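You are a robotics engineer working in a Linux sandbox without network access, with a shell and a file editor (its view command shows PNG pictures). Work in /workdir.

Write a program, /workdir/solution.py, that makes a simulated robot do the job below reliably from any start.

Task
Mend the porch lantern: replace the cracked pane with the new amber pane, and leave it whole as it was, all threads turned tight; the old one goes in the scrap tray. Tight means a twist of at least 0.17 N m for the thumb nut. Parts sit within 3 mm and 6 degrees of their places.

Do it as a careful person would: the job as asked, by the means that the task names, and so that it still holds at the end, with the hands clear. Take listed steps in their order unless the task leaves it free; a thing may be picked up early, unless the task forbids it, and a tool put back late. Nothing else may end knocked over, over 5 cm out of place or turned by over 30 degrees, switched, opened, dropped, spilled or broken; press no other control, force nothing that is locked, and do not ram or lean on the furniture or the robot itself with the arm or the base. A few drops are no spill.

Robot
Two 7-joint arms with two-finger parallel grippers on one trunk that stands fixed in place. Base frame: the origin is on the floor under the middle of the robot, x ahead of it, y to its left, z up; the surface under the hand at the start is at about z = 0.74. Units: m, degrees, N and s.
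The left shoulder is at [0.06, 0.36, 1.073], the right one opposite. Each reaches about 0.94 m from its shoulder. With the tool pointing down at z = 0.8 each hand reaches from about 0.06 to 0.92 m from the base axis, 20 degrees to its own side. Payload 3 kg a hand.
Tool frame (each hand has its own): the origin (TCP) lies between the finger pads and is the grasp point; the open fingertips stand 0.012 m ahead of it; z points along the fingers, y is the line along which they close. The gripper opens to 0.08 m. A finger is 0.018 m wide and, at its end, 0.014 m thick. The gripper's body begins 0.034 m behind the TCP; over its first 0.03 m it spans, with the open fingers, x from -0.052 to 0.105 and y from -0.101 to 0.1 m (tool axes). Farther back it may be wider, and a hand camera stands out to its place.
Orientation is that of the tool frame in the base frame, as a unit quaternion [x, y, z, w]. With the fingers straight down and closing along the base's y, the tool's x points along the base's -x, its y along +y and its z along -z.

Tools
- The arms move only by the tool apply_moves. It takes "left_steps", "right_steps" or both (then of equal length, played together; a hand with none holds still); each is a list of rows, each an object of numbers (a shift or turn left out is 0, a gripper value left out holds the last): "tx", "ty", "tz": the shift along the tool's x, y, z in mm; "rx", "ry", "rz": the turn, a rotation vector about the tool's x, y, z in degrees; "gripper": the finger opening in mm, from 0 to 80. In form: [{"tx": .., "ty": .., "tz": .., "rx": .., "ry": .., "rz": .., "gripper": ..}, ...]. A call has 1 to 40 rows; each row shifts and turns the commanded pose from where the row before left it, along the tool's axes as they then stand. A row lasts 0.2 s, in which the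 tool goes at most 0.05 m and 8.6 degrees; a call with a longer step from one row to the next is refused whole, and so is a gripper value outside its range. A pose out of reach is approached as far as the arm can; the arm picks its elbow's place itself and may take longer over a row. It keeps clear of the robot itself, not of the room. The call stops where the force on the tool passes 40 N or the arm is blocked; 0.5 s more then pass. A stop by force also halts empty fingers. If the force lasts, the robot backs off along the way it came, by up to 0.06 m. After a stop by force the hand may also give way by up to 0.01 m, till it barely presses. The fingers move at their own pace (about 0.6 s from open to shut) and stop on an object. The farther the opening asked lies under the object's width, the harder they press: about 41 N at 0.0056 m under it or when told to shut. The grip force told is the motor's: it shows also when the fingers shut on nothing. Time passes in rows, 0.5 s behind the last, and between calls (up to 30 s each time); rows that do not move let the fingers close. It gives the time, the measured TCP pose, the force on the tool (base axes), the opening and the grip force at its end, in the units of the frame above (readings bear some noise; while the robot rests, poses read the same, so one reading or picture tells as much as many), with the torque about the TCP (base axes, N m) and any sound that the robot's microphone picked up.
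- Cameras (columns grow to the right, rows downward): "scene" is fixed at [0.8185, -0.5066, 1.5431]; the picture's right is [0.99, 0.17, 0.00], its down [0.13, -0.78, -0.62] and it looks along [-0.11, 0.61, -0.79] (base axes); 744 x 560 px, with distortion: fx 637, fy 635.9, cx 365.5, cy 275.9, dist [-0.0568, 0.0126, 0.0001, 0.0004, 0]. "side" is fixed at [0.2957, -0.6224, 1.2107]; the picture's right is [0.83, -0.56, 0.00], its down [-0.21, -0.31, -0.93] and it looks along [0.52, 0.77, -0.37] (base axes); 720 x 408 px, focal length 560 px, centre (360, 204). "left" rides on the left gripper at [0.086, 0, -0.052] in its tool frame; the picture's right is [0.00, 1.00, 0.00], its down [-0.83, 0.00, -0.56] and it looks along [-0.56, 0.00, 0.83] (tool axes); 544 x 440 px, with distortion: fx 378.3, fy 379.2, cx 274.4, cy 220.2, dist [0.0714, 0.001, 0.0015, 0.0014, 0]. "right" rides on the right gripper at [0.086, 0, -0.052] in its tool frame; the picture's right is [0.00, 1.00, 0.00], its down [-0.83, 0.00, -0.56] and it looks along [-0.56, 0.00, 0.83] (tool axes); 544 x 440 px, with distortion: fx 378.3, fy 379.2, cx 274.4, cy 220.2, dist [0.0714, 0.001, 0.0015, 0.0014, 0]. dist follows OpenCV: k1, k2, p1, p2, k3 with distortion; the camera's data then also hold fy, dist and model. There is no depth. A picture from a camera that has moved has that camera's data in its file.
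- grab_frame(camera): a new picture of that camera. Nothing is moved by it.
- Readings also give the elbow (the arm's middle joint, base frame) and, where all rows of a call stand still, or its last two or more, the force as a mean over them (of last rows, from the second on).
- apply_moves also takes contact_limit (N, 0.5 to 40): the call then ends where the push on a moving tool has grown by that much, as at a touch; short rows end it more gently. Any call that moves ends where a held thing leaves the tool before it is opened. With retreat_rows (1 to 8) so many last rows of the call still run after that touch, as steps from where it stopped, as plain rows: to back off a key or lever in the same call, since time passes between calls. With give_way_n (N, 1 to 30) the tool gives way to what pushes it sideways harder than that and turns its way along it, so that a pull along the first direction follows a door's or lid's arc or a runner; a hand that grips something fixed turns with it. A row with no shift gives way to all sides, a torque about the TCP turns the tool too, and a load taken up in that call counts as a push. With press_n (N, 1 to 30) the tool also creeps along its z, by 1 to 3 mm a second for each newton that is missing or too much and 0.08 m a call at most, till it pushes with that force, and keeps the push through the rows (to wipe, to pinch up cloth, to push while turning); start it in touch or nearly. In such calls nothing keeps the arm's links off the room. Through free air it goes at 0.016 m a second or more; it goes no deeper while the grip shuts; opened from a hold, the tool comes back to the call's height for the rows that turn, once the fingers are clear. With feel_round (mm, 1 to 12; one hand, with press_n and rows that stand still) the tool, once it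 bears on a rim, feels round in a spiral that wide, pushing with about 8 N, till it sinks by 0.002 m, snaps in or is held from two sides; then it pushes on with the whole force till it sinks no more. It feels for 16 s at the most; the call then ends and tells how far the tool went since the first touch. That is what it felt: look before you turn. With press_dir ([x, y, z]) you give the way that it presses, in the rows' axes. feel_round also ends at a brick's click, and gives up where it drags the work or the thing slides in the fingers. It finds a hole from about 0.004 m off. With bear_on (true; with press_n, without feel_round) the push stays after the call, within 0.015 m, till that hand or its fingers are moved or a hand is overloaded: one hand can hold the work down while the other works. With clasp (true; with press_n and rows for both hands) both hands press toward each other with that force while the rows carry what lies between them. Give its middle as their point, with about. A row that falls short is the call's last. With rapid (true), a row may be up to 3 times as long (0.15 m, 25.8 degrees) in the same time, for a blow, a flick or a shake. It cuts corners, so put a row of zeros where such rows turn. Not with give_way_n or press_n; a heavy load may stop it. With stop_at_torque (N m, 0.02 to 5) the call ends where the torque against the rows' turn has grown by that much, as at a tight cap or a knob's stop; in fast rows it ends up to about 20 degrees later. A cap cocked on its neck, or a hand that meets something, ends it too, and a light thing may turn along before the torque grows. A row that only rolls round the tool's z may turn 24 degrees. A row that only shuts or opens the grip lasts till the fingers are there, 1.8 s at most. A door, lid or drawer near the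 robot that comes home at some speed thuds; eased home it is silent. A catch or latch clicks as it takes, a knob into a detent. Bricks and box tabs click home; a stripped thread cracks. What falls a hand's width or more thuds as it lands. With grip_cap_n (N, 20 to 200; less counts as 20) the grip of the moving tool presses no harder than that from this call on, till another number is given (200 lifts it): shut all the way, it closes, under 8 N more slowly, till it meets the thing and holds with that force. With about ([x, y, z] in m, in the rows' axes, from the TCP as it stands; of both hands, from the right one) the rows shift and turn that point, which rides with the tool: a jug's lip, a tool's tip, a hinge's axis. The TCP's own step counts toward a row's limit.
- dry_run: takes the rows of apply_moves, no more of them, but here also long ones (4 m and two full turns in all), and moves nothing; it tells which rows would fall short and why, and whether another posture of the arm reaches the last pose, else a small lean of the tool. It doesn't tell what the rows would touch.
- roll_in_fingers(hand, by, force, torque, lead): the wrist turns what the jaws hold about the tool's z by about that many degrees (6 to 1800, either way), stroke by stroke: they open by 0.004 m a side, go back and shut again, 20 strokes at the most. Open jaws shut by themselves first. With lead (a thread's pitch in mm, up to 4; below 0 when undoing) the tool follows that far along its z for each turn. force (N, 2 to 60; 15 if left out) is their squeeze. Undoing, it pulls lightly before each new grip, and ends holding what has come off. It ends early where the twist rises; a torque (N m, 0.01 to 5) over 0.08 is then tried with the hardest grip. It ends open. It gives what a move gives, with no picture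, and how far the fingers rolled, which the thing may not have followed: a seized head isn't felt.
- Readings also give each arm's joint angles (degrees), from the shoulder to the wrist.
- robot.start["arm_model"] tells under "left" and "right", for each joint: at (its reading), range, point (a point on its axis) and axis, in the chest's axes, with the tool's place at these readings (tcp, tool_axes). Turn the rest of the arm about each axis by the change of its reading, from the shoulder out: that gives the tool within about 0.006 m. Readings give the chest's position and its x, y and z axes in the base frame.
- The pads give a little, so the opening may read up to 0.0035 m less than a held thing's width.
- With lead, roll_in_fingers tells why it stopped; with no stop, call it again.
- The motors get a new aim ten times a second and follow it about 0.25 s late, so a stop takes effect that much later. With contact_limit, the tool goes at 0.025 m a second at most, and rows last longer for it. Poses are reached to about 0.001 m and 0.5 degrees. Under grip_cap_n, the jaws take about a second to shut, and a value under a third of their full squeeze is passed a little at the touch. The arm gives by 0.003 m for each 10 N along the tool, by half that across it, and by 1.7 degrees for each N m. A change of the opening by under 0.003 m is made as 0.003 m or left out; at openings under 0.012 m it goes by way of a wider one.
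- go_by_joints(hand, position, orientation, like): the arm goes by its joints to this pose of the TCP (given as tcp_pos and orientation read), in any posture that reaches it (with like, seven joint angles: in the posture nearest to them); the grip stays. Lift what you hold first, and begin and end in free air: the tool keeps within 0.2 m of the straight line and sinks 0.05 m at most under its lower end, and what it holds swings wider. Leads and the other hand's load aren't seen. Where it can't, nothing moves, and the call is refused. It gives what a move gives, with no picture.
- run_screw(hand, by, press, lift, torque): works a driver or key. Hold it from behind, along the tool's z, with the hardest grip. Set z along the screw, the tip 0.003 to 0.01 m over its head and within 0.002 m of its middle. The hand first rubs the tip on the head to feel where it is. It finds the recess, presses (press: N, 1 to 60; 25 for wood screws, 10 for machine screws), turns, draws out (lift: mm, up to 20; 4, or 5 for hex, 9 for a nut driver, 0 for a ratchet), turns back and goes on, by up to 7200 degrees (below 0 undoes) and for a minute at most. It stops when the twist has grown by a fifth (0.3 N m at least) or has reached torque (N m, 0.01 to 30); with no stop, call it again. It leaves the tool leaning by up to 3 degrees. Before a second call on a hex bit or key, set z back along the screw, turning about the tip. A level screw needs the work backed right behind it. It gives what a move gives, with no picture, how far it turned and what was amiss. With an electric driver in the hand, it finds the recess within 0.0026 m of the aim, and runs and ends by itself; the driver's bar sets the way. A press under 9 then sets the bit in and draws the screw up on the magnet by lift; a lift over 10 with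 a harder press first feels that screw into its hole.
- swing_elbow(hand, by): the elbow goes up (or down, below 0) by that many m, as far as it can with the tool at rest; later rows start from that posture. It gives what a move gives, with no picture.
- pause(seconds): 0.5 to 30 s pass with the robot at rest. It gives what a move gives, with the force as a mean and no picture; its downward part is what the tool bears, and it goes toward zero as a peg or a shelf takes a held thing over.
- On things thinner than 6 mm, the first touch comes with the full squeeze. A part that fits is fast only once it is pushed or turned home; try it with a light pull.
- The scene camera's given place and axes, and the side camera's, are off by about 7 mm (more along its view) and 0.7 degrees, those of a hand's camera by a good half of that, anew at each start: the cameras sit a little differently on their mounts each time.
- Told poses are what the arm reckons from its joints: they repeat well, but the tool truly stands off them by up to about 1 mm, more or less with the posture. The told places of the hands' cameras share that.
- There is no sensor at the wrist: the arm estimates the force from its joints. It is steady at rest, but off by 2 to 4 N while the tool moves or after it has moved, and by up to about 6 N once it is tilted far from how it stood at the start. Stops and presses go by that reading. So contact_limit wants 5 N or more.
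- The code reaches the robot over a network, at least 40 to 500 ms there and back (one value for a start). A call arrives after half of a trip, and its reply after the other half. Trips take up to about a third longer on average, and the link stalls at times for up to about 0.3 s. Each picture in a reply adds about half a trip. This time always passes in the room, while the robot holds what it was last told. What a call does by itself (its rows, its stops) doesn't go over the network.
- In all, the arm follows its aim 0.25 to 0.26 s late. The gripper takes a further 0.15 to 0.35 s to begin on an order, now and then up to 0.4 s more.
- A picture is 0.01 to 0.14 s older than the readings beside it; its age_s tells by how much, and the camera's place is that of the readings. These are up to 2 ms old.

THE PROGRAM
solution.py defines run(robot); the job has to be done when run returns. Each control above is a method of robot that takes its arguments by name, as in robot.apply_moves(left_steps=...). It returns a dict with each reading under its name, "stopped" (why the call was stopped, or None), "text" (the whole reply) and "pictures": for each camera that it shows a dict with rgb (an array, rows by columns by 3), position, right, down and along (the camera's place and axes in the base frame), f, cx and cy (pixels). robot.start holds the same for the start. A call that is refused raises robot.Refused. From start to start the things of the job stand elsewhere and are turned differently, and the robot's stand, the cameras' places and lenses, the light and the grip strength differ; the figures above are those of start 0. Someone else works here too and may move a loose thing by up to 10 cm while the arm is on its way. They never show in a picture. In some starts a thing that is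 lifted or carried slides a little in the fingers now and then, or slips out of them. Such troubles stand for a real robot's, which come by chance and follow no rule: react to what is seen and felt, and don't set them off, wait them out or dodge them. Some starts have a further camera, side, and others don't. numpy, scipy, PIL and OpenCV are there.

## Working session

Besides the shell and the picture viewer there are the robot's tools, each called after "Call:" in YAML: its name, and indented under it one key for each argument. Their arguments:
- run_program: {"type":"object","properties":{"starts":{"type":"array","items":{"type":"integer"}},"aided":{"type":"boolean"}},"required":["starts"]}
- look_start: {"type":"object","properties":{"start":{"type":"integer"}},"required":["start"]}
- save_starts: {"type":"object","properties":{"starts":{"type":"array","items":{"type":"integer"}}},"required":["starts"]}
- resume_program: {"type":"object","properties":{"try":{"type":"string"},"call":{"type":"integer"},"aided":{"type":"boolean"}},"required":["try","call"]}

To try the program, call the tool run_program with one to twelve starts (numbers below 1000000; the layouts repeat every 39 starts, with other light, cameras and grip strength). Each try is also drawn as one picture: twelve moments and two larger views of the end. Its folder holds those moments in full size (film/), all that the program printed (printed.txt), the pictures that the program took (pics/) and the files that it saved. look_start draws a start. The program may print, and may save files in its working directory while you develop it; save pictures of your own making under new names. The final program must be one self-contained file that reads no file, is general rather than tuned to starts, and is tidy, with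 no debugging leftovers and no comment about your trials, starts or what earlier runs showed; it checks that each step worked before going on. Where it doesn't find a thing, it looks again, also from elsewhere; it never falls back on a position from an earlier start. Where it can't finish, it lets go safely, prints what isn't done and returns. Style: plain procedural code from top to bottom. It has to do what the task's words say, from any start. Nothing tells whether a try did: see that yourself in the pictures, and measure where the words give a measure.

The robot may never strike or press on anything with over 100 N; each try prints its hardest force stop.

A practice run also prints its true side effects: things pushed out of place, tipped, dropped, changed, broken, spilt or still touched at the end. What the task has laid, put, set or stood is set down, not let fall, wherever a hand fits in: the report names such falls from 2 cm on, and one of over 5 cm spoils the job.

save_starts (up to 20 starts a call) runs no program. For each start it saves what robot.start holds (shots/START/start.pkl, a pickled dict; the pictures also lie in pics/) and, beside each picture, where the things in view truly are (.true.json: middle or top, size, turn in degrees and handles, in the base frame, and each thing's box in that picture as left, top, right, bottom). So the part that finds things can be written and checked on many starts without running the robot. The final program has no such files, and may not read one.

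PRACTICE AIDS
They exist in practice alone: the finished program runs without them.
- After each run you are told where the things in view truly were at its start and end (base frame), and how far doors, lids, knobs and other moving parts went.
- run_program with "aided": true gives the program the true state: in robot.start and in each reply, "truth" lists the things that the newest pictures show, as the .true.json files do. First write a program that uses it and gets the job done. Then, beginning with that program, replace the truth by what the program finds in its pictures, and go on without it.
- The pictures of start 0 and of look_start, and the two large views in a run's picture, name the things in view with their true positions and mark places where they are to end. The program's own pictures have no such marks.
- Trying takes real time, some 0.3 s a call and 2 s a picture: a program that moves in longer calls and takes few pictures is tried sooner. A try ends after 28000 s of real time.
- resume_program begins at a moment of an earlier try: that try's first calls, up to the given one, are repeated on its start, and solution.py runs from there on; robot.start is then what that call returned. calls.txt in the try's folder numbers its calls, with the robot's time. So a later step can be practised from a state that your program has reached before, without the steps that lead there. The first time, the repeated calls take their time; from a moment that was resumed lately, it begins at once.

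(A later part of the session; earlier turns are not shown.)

```bash
cd /workdir && wc -l src/*.py && cat src/things.py
```

```text
  998 src/job.py
  222 src/motion.py
  261 src/things.py
  183 src/vision.py
 1664 total


# The things of the job, as the cameras see them

SEARCH = 0.16  # how far round a guess a thing is looked for
CRACKED = 0.02  # the share of dark lines from which a pane counts as cracked
WARMTHS = 0.36, 0.56  # these part a pane from the table, and from wood
STUDS = np.array([[-SIDE, SIDE], [SIDE, -SIDE]])
ROOF = np.vstack([box(ROOF_W, ROOF_W, 0.003, 0), circle(0.036, 0.004, 0, 32), circle(0.017, 0.047, 0)])
UPTURNED = np.array([[0, 0, 0.0465, 0, 0, 137.7], [0, 0, 0.0492, 0, 106, 106]])  # the roof on its knob and an edge or corner
ROOF_WITH_NUTS = np.vstack([ROOF] + [placed(circle(0.01185, 0.018, 1), at(stud, 0, 0)) for stud in STUDS])
ROOF_WITH_HOLES = np.vstack([ROOF] + [placed(circle(0.0045, 0.004, 0, 12), at(stud, 0, 0)) for stud in STUDS])
NUT, UPTURNED_NUT = (np.vstack([circle(0.01185, z, 1, 36), circle(0.0034, 0, -1, 12)]) for z in (0, -0.005))
PANE_TOP = np.vstack([box(PANE_W, PANE_T, 0, 1)] + [box(PANE_W, PANE_T, 0, 1, spacing=1)[1::2]] * 3)
WALL = np.vstack([box(PANE_W, PANE_T, -0.001, 1, (0, SIDE), 0.006), box(0.018, 0.018, 0, 0, (SIDE, SIDE), 0.002)])
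FRAME = np.vstack([placed(WALL, at((0, 0), 0, yaw)) for yaw in (0, 90, 180, 270)])
TRAY_RIM = np.vstack([box(0.154, 0.123, 0.025, -1), box(0.16, 0.13, 0.025, 1)])
TRAY = np.vstack([TRAY_RIM, box(0.15, 0.119, 0.004, 1)])
STAND = box(0.11, 0.06, 0.03, 0, spacing=0.003)
FLAT_PANE = box(PANE_H, PANE_W, PANE_T / 2, 1)
WALL_HULL = np.vstack([box(0.016, 0.1, z, 0, (SIDE, 0)) for z in (0, SEAT - POST_TOP)])
CORNERS = np.array([[-1, -1, 0], [1, -1, 0], [1, 1, 0], [-1, 1, 0]]) * (PANE_W / 2, PANE_H / 2, 0)
PANE_RIM = np.linspace(CORNERS, np.roll(CORNERS, -1, axis=0), 6, endpoint=False).reshape(-1, 3)


def ring(view, middle, radius):
    """The colours in view on a level circle."""
    points = middle + radius * np.array([[heading(angle) for angle in range(0, 360, 15)]])
    colours = sample(view, project(view, points))[0]
    return colours[np.isfinite(colours[:, 0])]


def warm_share(colours):
    return np.mean(tint(colours)[0] > 0.28) if colours.size else 0.5


def see_roof(view, guess, slack=0.0002):
    """The roof's pose, turned so that its holes lie at STUDS and as near to the guess as that allows."""
    pose, share = match(view, ROOF, guess, SEARCH, 45, max(slack, view["slack"]))
    if share < 0.6 or warm_share(ring(view, pose[:3] + 0.004 * UP, 0.044)) > 0.4:
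        return None
    marks = np.ones(2)
    for quarter in (0, 1):
        for hole in STUDS:
            middle = pose[:3] + turn(pose[3] + 90 * quarter) @ at(hole, 0.004)
            spot, around = ring(view, middle, 0.0028), ring(view, middle, 0.015)
            if len(spot) and len(around):
                marks[quarter] = max(marks[quarter], np.abs(spot - np.median(around, axis=0)).mean())
    return at(pose, pose[2], wrap(pose[3] + 90 * (marks[1] > 2.5 * marks[0] + 2), guess[3], 180))


def see_askew_roof(view, guess):
    """The pose and tilt of a roof that lies with its knob up, whether level or not."""
    tilts = [(0, 0)] + [angle * heading(way)[:2] for angle in (9, 20) for way in range(0, 360, 60)]
    starts = [np.append(pose, tilt) for pose in candidates(view, ROOF, guess[:4], SEARCH, 45, 3) for tilt in tilts]
    pose = max((fit(view, ROOF, start, 0.02) for start in starts), key=lambda found: found[1])[0]
    pose, share = fit(view, ROOF, pose, 0.02)
    return pose if share > 0.7 and warm_share(ring(view, pose[:3] + 0.004 * UP, 0.044)) < 0.4 else None


def see_upturned_roof(view, guess):
    """The pose and tilt of a roof that lies upside down on the table."""
    rim, found = box(ROOF_W, ROOF_W, 0.002, 0), []
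    for posture in UPTURNED:
        outline = placed(rim, posture)
        outline[:, 2] = np.round(outline[:, 2] / 0.004) * 0.004
        for start in candidates(view, outline, at(guess, TABLE, 0), SEARCH, 180, 12):
            pose, share = fit(view, rim, fit(view, rim, np.append(start, (0, 0)) + posture, 0.002)[0], 0.002)
            face = sample(view, project(view, placed(box(0.06, 0.1, 0, 0), pose)[None, :, :3])).mean(axis=2)
            sight = (pose[:3] - view["position"]) / np.linalg.norm(pose[:3] - view["position"])
            plain, dark = face.std() < 0.2 * face.mean(), face.mean() < 0.75 * np.percentile(view["rgb"], 75)
            if share > 0.85 and plain and dark and sight @ axes_of(pose)[:, 2] > 0.2 and 130 < np.hypot(*pose[4:]) < 156:
                found.append((share, pose))
    return max(found, key=lambda pair: pair[0], default=(0, None))[1]


def see_loose_roof(view, guess, slack=0.0002):
    """The roof's pose, which goes on with its tilt unless it lies level."""
    roof = see_roof(view, guess[:4], slack)
    if roof is None or np.hypot(*fit(view, ROOF, np.append(roof, (0, 0)), 0.02)[0][4:]) > 3:
        roof = see_askew_roof(view, guess)
    return see_upturned_roof(view, guess) if roof is None and guess[2] < POST_TOP else roof


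def see_held_roof(view, guess):
    """The pose of the roof in the fingers, which may have slid down from the guess."""
    fits = [fit(view, ROOF_WITH_HOLES, guess - (0, 0, slide, 0), 0.002) for slide in np.arange(5) * 0.002]
    pose, share = fit(view, ROOF_WITH_HOLES, max(fits, key=lambda found: found[1])[0], 0.002)
    return pose if share > 0.42 else None


def see_frame(view, guess):
    """The pose of the open lantern's top."""
    pose, share = match(view, FRAME, guess, SEARCH, 44)
    return pose if share > 0.45 else None


def see_tray(view, guess):
    pose, share = match(view, TRAY, guess, SEARCH, 90)
    return pose if share > 0.4 and warm_share(ring(view, pose[:3] + 0.025 * UP, 0.059)) < 0.45 else None


def see_pane_top(view, guesses):
    top, share = max((fit(view, PANE_TOP, guess, 0.0002) for guess in guesses), key=lambda found: found[1])
    strip = patch(view, top[:3], heading(top[3]), UP, (0.035, 0), 0.002)[0]
    return top if share > 0.45 and warm_share(strip[np.isfinite(strip[..., 0])]) > 0.7 else None


def see_new_pane(view, guess):
    """The pose of the top edge of the pane in its stand, and then the pane's lean."""
    found = []
    for stand in candidates(view, STAND, at(guess, TABLE, guess[3]), SEARCH, 90, 16):
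        stand, share = fit(view, STAND, stand, 0.0002)
        across = heading(stand[3] + 90)
        guesses = [at(stand[:3] + off * across, TABLE + 0.127, stand[3]) for off in np.arange(-2, 3) * 0.006]
        top = see_pane_top(view, guesses) if share > 0.6 else None
        if top is not None:
            along, aside, _ = (top - stand)[:3] @ turn(stand[3])
            lean = np.degrees(aside / PANE_H)
            face = patch(view, top[:3] - 0.02 * UP, heading(top[3]), UP, (0.035, 0), 0.002)[0]
            warmth, hue = np.median(tint(face), axis=(1, 2))
            if abs(along) < 0.005 and abs(lean) < 7.5 and warmth > 0.435 and hue > 0.43:
                found.append((share + warmth, np.append(top, lean)))
    return max(found, key=lambda pair: pair[0], default=(0, None))[1]


def see_nut(view, guess, slack=0.0002):
    """The pose of an upright nut's top."""
    pose, share = match(view, NUT, guess, 0.008, 0, slack)
    upright = share > max(0.6, match(view, UPTURNED_NUT, guess, 0.008, 0, slack)[1])
    return pose if upright and warm_share(ring(view, pose[:3], 0.008)) > 0.75 else None


def blobs(view, mask, z):
    """Middle, width, length and lengthwise direction of each compact patch of the mask, were it at that height."""
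    mask = cv2.morphologyEx(mask.astype(np.uint8), cv2.MORPH_OPEN, np.ones((3, 3)))
    found = []
    for rim in cv2.findContours(mask, cv2.RETR_EXTERNAL, cv2.CHAIN_APPROX_NONE)[0]:
        hull = cv2.moments(cv2.convexHull(rim))
        whole = rim.min() > 0 and (rim.max(axis=0) < np.flip(mask.shape) - 1).all()
        if whole and hull["m00"] > 15 and cv2.contourArea(rim) > 0.75 * hull["m00"]:
            centre = np.array([hull["m10"], hull["m01"]]) / hull["m00"]
            slant = np.degrees(np.arctan2(2 * hull["mu11"], hull["mu20"] - hull["mu02"])) / 2
            middle, further = on_level(view, centre, z), on_level(view, centre + heading(slant)[:2], z)
            pixel = (middle - view["position"]) @ view["axes"][:, 2] / view["lens"][0, 0]
            found.append((middle, *(np.sort(cv2.minAreaRect(rim)[1]) + 1) * pixel, heading(bearing(middle, further))))
    return found


def see_stud(view, guess):
    """The top of a bare stud that stands out of the roof."""
    for middle, width, length, _ in blobs(view, tint(view["rgb"])[0] > 0.28, (ROOF_TOP + STUD_TOP) / 2):
        if apart(middle, guess) < 0.005 and 0.004 < width < 0.009 and length < 0.015:
            return at(middle, STUD_TOP)
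    return None


def see_nuts_on(view, level):
    """The middles of the nuts that lie on that level, flat or on their rims, singly or touching each other."""
    warmth, hue = tint(view["rgb"])
    nuts = []
    for middle, width, length, along in blobs(view, (warmth > 0.33) & (hue > 0.59), level + 0.009):
        parts = [middle] if length < 0.036 else [middle + end * (length / 2 - 0.012) * along for end in (-1, 1)]
        sized = (0.0125 if length < 0.036 else 0.02) < width < 0.032 and 0.021 < length < 0.058
        if sized and all(warm_share(ring(view, part, 0.021)) < 0.55 for part in parts):
            nuts += parts
    return nuts


def see_cracks(view, middle, across, along, warmth=0.5):
    """The share of dark lines in the pane that lies in those directions, or None if there is no pane."""
    face = patch(view, middle, across, along, (0.022, 0.025), 0.0005)[0]
    glow = face @ GLOW
    if not np.isfinite(glow).all() or np.mean(tint(face)[0] > warmth) < 0.6:
        return None
    return np.mean(glow < 0.85 * cv2.GaussianBlur(glow, (0, 0), 10))


def fit_pane(view, rim, stray):
    """The middle and rotation vector of a pane with those pixels on its rim, and the share of them that bear it out.

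    The stray tells how far each pixel of the picture is from where a pane can be.
    """
    sight = cv2.undistortPoints(rim[:, None], view["lens"], view["dist"])

    def cost(pose):
        points = pose[:3] + PANE_RIM @ rotation(pose[3:]).T
        local = (points[:4] - view["position"]) @ view["axes"]
        corners = local[:, :2] / local[:, 2:]
        sides = np.roll(corners, -1, axis=0) - corners
        inside = ((sight - corners) * sides[:, ::-1] * (1, -1)).sum(axis=2) / np.linalg.norm(sides, axis=1)
        outside = map_coordinates(stray, project(view, points).T[::-1], order=1)
        height = points[:, 2].min() - TABLE - PANE_T / 2
        return np.concatenate([(inside * np.sign(inside.sum())).min(axis=1) * view["lens"][0, 0], 2 * outside, [1000 * height] * 6])

    middle = on_level(view, rim.mean(axis=0), TABLE + 0.03)
    best = min((least_squares(cost, np.append(middle, start), x_scale=[0.001] * 3 + [1] * 3, loss="soft_l1", max_nfev=30)
                for start in Rotation.random(30, random_state=0).as_rotvec(degrees=True)), key=lambda result: result.cost)
    return best.x, np.mean(np.abs(best.fun) < 2.5)


def see_loose_panes(view, walls, least):
    """The middles and rotation vectors of what may be panes of at least that warmth, other than the lantern's walls."""
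    hidden = np.zeros(view["rgb"].shape[:2], np.uint8)
    for wall in walls:
        cv2.fillConvexPoly(hidden, cv2.convexHull(project(view, placed(WALL_HULL, wall)[:, :3]).astype(np.int32)), 1)
    hidden[[0, -1]] = hidden[:, [0, -1]] = 1
    warmth, hue = tint(view["rgb"])
    amber = (warmth > least) & (hue > 0.4) & (warmth * view["rgb"][..., 0] > 0.5 * np.median(view["rgb"]))
    amber = cv2.morphologyEx(amber.astype(np.uint8), cv2.MORPH_CLOSE, np.ones((5, 5)))
    amber = cv2.morphologyEx(amber, cv2.MORPH_OPEN, np.ones((5, 5)))
    stray, unsure = cv2.distanceTransform(1 - (amber | hidden), cv2.DIST_L2, 5), cv2.dilate(hidden, np.ones((5, 5)))
    count, labels = cv2.connectedComponents(amber & ~hidden)
    panes = []
    for blob in (labels == label for label in range(1, count)):
        if 1500 < blob.sum() < 50000 and np.median(warmth[blob]) > 0.455 and np.median(hue[blob]) > 0.48:
            rim = cv2.findContours(blob.astype(np.uint8), cv2.RETR_EXTERNAL, cv2.CHAIN_APPROX_NONE)[0][0][:, 0]
            rim = rim[unsure[rim[:, 1], rim[:, 0]] == 0]
            if len(rim) > 130:
                panes.append(fit_pane(view, rim[::len(rim) // 65].astype(float), stray))
    return [pane for pane, share in panes if share > 0.85]


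def see_flat_pane(view, guess):
    """The pose of a pane that lies flat on the table, with the yaw along its length."""
    pose, share = match(view, FLAT_PANE, at(guess, TABLE, 0), 0.08, 90)
    return pose if share > 0.7 and warm_share(ring(view, pose[:3], 0.035)) > 0.7 else None


def see_table_edge(view, guess):
    """Where the table ends on the right."""
    strip, points = patch(view, guess, heading(90), heading(0), (0.08, 0.1), 0.001)
    change = np.abs(np.gradient(np.median(strip, axis=1), axis=0)).sum(axis=1)
    return points[np.argmax(np.nan_to_num(change)), 0, 1]


def see_pane_tip(view, position, axes):
    """The line of sight, in the tool's frame, to the lower corner of the pane in the fingers."""
    near_edge = position + np.array([[PANE_W / 2, 0, 0.04], [PANE_W / 2, 0, 0.18]]) @ axes.T
    (column, row), (top_column, top_row) = project(view, near_edge)
    rows = np.arange(row, max(top_row, 1), -0.25)
    columns = np.interp(rows, (top_row, row), (top_column, column))[:, None] + np.arange(-16, 16.1, 0.25)
    strip = sample(view, np.dstack([columns, np.broadcast_to(rows[:, None], columns.shape)]))
    chroma = strip[..., 0] - strip[..., 2]
    peak = np.median(chroma[:40].max(axis=1))
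    labels = cv2.connectedComponents((chroma > peak / 2).astype(np.uint8))[1]
    pane = labels == labels[0, np.argmax(chroma[0])]
    last = np.flatnonzero(pane.any(axis=1))[-1]
    end = slice(last - 24, last - 7)
    if peak < 30 or not 24 < last < len(rows) - 1 or not 4 < pane[end].sum(axis=1).mean() / 4 < 11:
        return None
    tip = columns[end][pane[end]].mean(), rows[last] - 1.5  # blur shortens the thin edge
    return (view["position"] - position) @ axes, ray(view, tip) @ axes


def see_clearance(view, middle):
    """Points of the table round the middle, and how far each lies from anything but bare table."""
    flat, points = patch(view, at(middle, TABLE), (1, 0, 0), (0, 1, 0), (0.3, 0.3), 0.002)
    light = cv2.GaussianBlur(np.log(flat.mean(axis=2) + 15), (5, 5), 1.0)
    bare = (np.hypot(*np.gradient(light)) < 0.04) & (np.abs(tint(flat)[0]) < 0.2)
    return points, cv2.distanceTransform(np.pad(bare, 1).astype(np.uint8), cv2.DIST_L2, 5)[1:-1, 1:-1] * 0.002
```

```bash
cd /workdir && cat src/motion.py && cat dev/edge_on.py && cat dev/vt.py
```

```text
"""Mends the porch lantern: thumb nuts and roof off, cracked pane into the tray, new pane in, roof and nuts on.

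Lengths are in m, angles in degrees and finger openings in mm. A pose is (x, y, z, yaw) in the base frame;
that of a tilted thing goes on with a rotation about its own x and y.
"""
import cv2
import numpy as np
from scipy.ndimage import map_coordinates
from scipy.optimize import least_squares
from scipy.spatial.transform import Rotation

TABLE = 0.74
SEAT, POST_TOP, ROOF_TOP, STUD_TOP, NUT_TOP = TABLE + np.array([0.018, 0.138, 0.142, 0.151, 0.156])
LOOSE_NUT_TOP = NUT_TOP + 0.0059
PANE_W, PANE_H, PANE_T = 0.083, 0.119, 0.003
ROOF_W = 0.1286
SIDE = 0.046  # from the lantern's middle to its panes and studs
KNOB = 0.038  # the grip on the knob, above the roof's underside
NUT_GRIP = TABLE + 0.1615  # the lowest grip on a nut at which the gripper's body clears the knob
THREAD = 2190  # a nut's turn from tight to free
LAST_TURN = 170  # the part of it that is undone under a pull
STROKE = 288
OVER_LANTERN, OVER_WITH_PANE, LOW_WITH_PANE = TABLE + np.array([0.22, 0.29, 0.17])
ELBOW_ROOM = 0.19  # from the lantern's middle to where a hand can work on the table
AHEAD = (0.72, 0.05)  # the table ahead of the robot, where the search for the lantern begins
SHOULDER = {"left": np.array([0.06, 0.36]), "right": np.array([0.06, -0.36])}
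NEAR, FAR = 0.315, 0.78  # a hand's reach from its shoulder with the fingers down
REST = {"left": np.array([0.44, 0.62, 1.12]), "right": np.array([0.48, -0.6, 1.12])}
UP = np.array([0.0, 0.0, 1.0])
UPRIGHT = np.zeros(3)

state = {}


# Geometry

def wrap(angle, near=0.0, period=360.0):
    return (angle - near + period / 2) % period - period / 2 + near


def heading(yaw):
    return np.array([np.cos(np.radians(yaw)), np.sin(np.radians(yaw)), 0.0])


def turn(yaw):
    return np.column_stack([heading(yaw), heading(yaw + 90), UP])


def rotation(vector):
    return Rotation.from_rotvec(vector, degrees=True).as_matrix()


def axes_of(pose):
    return turn(pose[3]) @ rotation([*pose[4:], 0]) if len(pose) > 4 else turn(pose[3])


def at(xy, *rest):
    return np.array([xy[0], xy[1], *rest], float)


def apart(a, b):
    return np.hypot(a[0] - b[0], a[1] - b[1])


def bearing(a, b):
    return np.degrees(np.arctan2(b[1] - a[1], b[0] - a[0]))


def pointing_down(yaw, lean=UPRIGHT):
    """The tool's axes with the fingers down and the camera looking towards the yaw."""
    return turn(yaw) @ np.diag([-1.0, 1.0, -1.0]) @ rotation(lean)


def nearest_hand(place):
    """The hand nearest to the place, unless its arm cannot fold that far."""
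    return min(SHOULDER, key=lambda hand: (apart(SHOULDER[hand], place) < NEAR, apart(SHOULDER[hand], place)))


def reaches(hand, x, y):
    distance = apart(SHOULDER[hand], (x, y))
    return (distance > NEAR) & (distance < FAR)


def mid_yaw(hand, place):
    """The middle of the wrist's range at that place."""
    return bearing(SHOULDER[hand], place) + (-45 if hand == "left" else 45)


def handy_yaw(hand, place, yaw, period=360.0, span=150.0):
    middle = mid_yaw(hand, place)
    return np.clip(wrap(yaw, middle, period), middle - span, middle + span)


# Moving the hands. The moves return True if they were stopped.

def reading(hand, name):
    return state["now"][hand + "_" + name]


def tool(hand):
    """The tool's position, its yaw as far as the wrist is wound, and its lean."""
    position = np.array(reading(hand, "tcp_pos"), float)
    axes = Rotation.from_quat(reading(hand, "orientation")).as_matrix()
    wrist = reading(hand, "joint angles")[6] * (1 if hand == "left" else -1)
    yaw = np.degrees(np.arctan2(-axes[0, 1] - axes[1, 0], axes[1, 1] - axes[0, 0]))
    yaw = wrap(yaw, wrist + bearing(SHOULDER[hand], position))
    return position, yaw, Rotation.from_matrix(pointing_down(yaw).T @ axes).as_rotvec(degrees=True)


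def play(hand, rows, **options):
    rows = [{key: float(value) for key, value in row.items()} for row in rows]
    for first in range(0, len(rows), 40):
        state["now"] = state["robot"].apply_moves(**{hand + "_steps": rows[first:first + 40]}, **options)
        if state["now"]["stopped"]:
            if "left the tool" in state["now"]["stopped"]:
                print(f"A part has slipped out of the {hand} hand.")
            return True
    return False


def move(hand, position, yaw=None, lean=UPRIGHT, step=0.04, opening=None, **options):
    start, first_yaw, first_lean = tool(hand)
    way, swing, tip = position - start, 0.0 if yaw is None else yaw - first_yaw, lean - first_lean
    count = int(max(np.linalg.norm(way) / step, np.hypot(swing, np.linalg.norm(tip)) / 7.5)) + 1
    rows, axes = [], pointing_down(first_yaw, first_lean)
    for part in np.arange(1, count + 1) / count:
        goal = pointing_down(first_yaw + part * swing, first_lean + part * tip)
        values = [*axes.T @ way * 1000 / count, *Rotation.from_matrix(axes.T @ goal).as_rotvec(degrees=True)]
        rows.append(dict(zip(("tx", "ty", "tz", "rx", "ry", "rz"), values)))
        axes = goal
    if opening is not None:
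        rows[0]["gripper"] = opening
    return play(hand, rows, **options)


def settle(hand, position, yaw, lean=UPRIGHT, within=0.0007, **options):
    """Goes to the pose and corrects what is left, unless something is in the way. True if the tool is there."""
    if move(hand, position, yaw, lean, **options):
        return False
    for _ in range(8):
        here, yaw_now, lean_now = tool(hand)
        if np.linalg.norm(here - position) < within and np.linalg.norm([yaw_now - yaw, *lean_now - lean]) < 0.45:
            return True
        if np.linalg.norm(reading(hand, "wrist_force")) > 15:
            return False
        if move(hand, here + 0.6 * (position - here), yaw_now + 0.6 * (yaw - yaw_now), lean_now + 0.6 * (lean - lean_now)):
            return False
    return np.linalg.norm(tool(hand)[0] - position) < 0.003


def shift(hand, by, step=0.02, **options):
    count = int(np.linalg.norm(by) / step) + 1
    values = pointing_down(*tool(hand)[1:]).T @ by * 1000 / count
    return play(hand, [dict(zip(("tx", "ty", "tz"), values))] * count, **options)


def spin(hand, degrees, rate=24.0, **options):
    """Rolls the tool about its own axis, anticlockwise from above."""
    count = int(abs(degrees) / rate - 1e-6) + 1
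    return play(hand, [{"rz": -degrees / count}] * count, **options)


def feel_round(hand, width):
    play(hand, [{}] * 3, press_n=8, feel_round=width)


def grip(hand, opening):
    play(hand, [{"gripper": opening}])
    state["shut"][hand] = opening == 0
    return reading(hand, "gripper_width")


def holding(hand):
    return state["shut"][hand] and reading(hand, "gripper_width") > 0.001


def let_go(hand, opening, rise=0.04):
    grip(hand, opening)
    shift(hand, rise * UP)


def safe_height(hand):
    return OVER_WITH_PANE if holding(hand) and reading(hand, "gripper_width") < 0.006 else OVER_LANTERN


def straighten(hand):
    """Brings the elbow back over the arm once it has wandered, so that the wrist has its full range."""
    joints = reading(hand, "joint angles")
    if abs(joints[2]) < 40 and abs(joints[1] * np.sin(np.radians(joints[2]))) < 12:
        return
    here, yaw, _ = tool(hand)
    move(hand, at(here, max(here[2], OVER_WITH_PANE)), yaw)
    sense, ahead = 1 if hand == "left" else -1, bearing(SHOULDER[hand], here)
    like = [-sense * ahead, joints[1] * np.cos(np.radians(joints[2])), 0, joints[3], 0, joints[5], sense * (yaw - ahead)]
    try:
        state["now"] = state["robot"].go_by_joints(hand=hand, position=reading(hand, "tcp_pos"),
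                                                   orientation=reading(hand, "orientation"), like=[float(a) for a in like])
    except state["robot"].Refused:
        state["now"] = state["robot"].swing_elbow(hand=hand, by=0.1)


def travel(hand, position, yaw, opening=None):
    """Up, across and down, once the other hand is out of the way."""
    if state["working"] not in (None, hand):
        rest(state["working"])
    state["working"] = hand
    if opening is not None:
        state["shut"][hand] = False
    if not holding(hand):
        straighten(hand)
    here, yaw_now, _ = tool(hand)
    safe, step = safe_height(hand), 0.03 if holding(hand) else 0.045
    if here[2] < safe - 0.005 and move(hand, at(here, safe), yaw_now, step=step):
        return True
    if move(hand, at(position, max(position[2], safe)), yaw, step=step, opening=opening):
        return True
    return position[2] < safe - 0.005 and move(hand, position, yaw, contact_limit=12)


def rest(hand):
    travel(hand, REST[hand], 0.0)
    state["working"] = None
exec(open('dev/vt.py').read())
import re,random
part=int(sys.argv[1]); rows=[]
def cands(v,guess):
    for stand in candidates(v, STAND, at(guess, TABLE, 0), SEARCH, 90, 16):
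        stand, share = fit(v, STAND, stand, 0.0002)
        if share<=0.6: continue
        across = heading(stand[3] + 90)
        top, ts = max((fit(v, PANE_TOP, at(stand[:3] + off * across, TABLE + 0.127, stand[3]), 0.0002) for off in np.arange(-2, 3) * 0.006), key=lambda f: f[1])
        if see_pane_top(v,[top]) is None: continue
        along, aside, _ = (top - stand)[:3] @ turn(stand[3])
        if abs(along)>=0.005 or abs(np.degrees(aside/PANE_H))>=7.5: continue
        face = patch(v, top[:3] - 0.02 * UP, heading(top[3]), UP, (0.035, 0), 0.002)[0]
        w,h=np.median(tint(face), axis=(1, 2))
        yield top,share,ts,w,h,abs((v['position']-top[:3])@across)
runs=sorted(glob.glob('runs/103_*')+glob.glob('runs/099_*')+glob.glob('runs/096_*'))[part::2]
for r in runs:
    log=open(r+'/log.txt').read()
    m=re.findall(r'see_new_pane #(\d+) \[(\S+) (\S+)',log)
    if not m: continue
    true=np.array([float(m[-1][1]),float(m[-1][2])])
    fs=sorted(glob.glob(r+'/*_take_new_pane.pkl')); fs=fs[:6] if '244' in r else [fs[0],fs[-1]]
    for f,present in [(f,1) for f in fs]+[(f,0) for f in glob.glob(r+'/*_put_lantern_back.pkl')]:
        v=L(f)[0]
        for top,share,ts,w,h,off in cands(v,true): rows.append((f,present and apart(top,true)<0.006,present and apart(top,true)<0.03,share,ts,w,h,off))
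pickle.dump(rows,open('/tmp/eo%d.pkl'%part,'wb'))
import sys,glob,pickle,time,numpy as np,cv2
exec(open('src/motion.py').read()); exec(open('src/vision.py').read()); exec(open('src/things.py').read())
np.set_printoptions(precision=2,suppress=True,linewidth=200)
def load(f,mount=np.zeros(6)):
    d=pickle.load(open(f,'rb')); h,p=list(d['pictures'].items())[0]
    return developed(p,mount),d,h
def tr(d,name): return [t for t in d['truth'] if t['name']==name and 'centre' in t]
def draw(view,outl,sc=1.0,txt=''):
    im=np.clip(255*(np.clip(view['rgb'],0,255)/255)**0.75,0,255).astype(np.uint8)[:,:,::-1]; im=cv2.resize(im,None,fx=sc,fy=sc,interpolation=cv2.INTER_CUBIC)
    if outl is not None:
        m=edges(view,outl,2); ok=m[2]&(np.abs(misses(view,outl,m))<1)
        for p,o in zip(project(view,outl[:,:3]),ok):
            if np.abs(p).max()<2000: cv2.circle(im,tuple(((p+0.5)*sc*16-8).astype(int)),int(16*max(1,sc/2)),(0,255,0) if o else (0,0,255),-1,cv2.LINE_AA,4)
    cv2.putText(im,txt,(4,14),0,0.45,(0,255,255),1); return im
def sheet(ims,n,out='v/a.png'):
    while len(ims)%n: ims.append(ims[0]*0)
    cv2.imwrite(out,np.vstack([np.hstack(ims[i:i+n]) for i in range(0,len(ims),n)]))
def tpose(t,dz): return np.array([*t['centre'][:2],t['centre'][2]-dz,t['yaw']+90.])
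def calib(run,ROOF,verbose=False):
    fs=sorted(glob.glob(run+'/*_mend.pkl'))[3:]; M={}
    for h in('left','right'):
        L=[load(f) for f in fs]; L=[l for l in L if l[2]==h]
        if not L: continue
        T=tpose(tr(L[0][1],'lantern roof')[0],0.027)
        ps=[match(l[0],ROOF,T,0.012,4,0.004)[0] for l in L]
        m,p=solve_mount([l[0] for l in L],ROOF,ps,np.zeros(6)); M[h]=m; M[h+'p']=p
        if verbose:
            e=np.array([fit(mounted(l[0],m),ROOF,p,0.004)[0]-p for l in L])*[1000,1000,1000,1]
            print(run[5:],h[0],m*[1000,1000,1000,1,1,1],'err',(p-T)[[0,1,3]]*[1000,1000,1],'scatter',np.abs(e).max(0))
    return M
def mm_off(v,O,reach=5):
    m=edges(v,O,reach); n=np.cross(O[:,3:6],UP); g=((project(v,O[:,:3]+0.001*n)-project(v,O[:,:3]))*m[1]).sum(1)
    return np.where(m[2],-misses(v,O,m)/g,np.nan)
MM=pickle.load(open('dev/mounts.pkl','rb'))
def loadc(f):
    v,d,h=load(f); return mounted(v,MM[f.rsplit('/',1)[0],h]),d,h
def L(f):
    if '*' in f: f=sorted(glob.glob(f))[0]
    d=pickle.load(open(f,'rb')); h,p=list(d['pictures'].items())[0]
    return developed(p,d['mount']),d,h
def P(run,n): return L('runs/%s/%03d_*.pkl'%(run,n))
```

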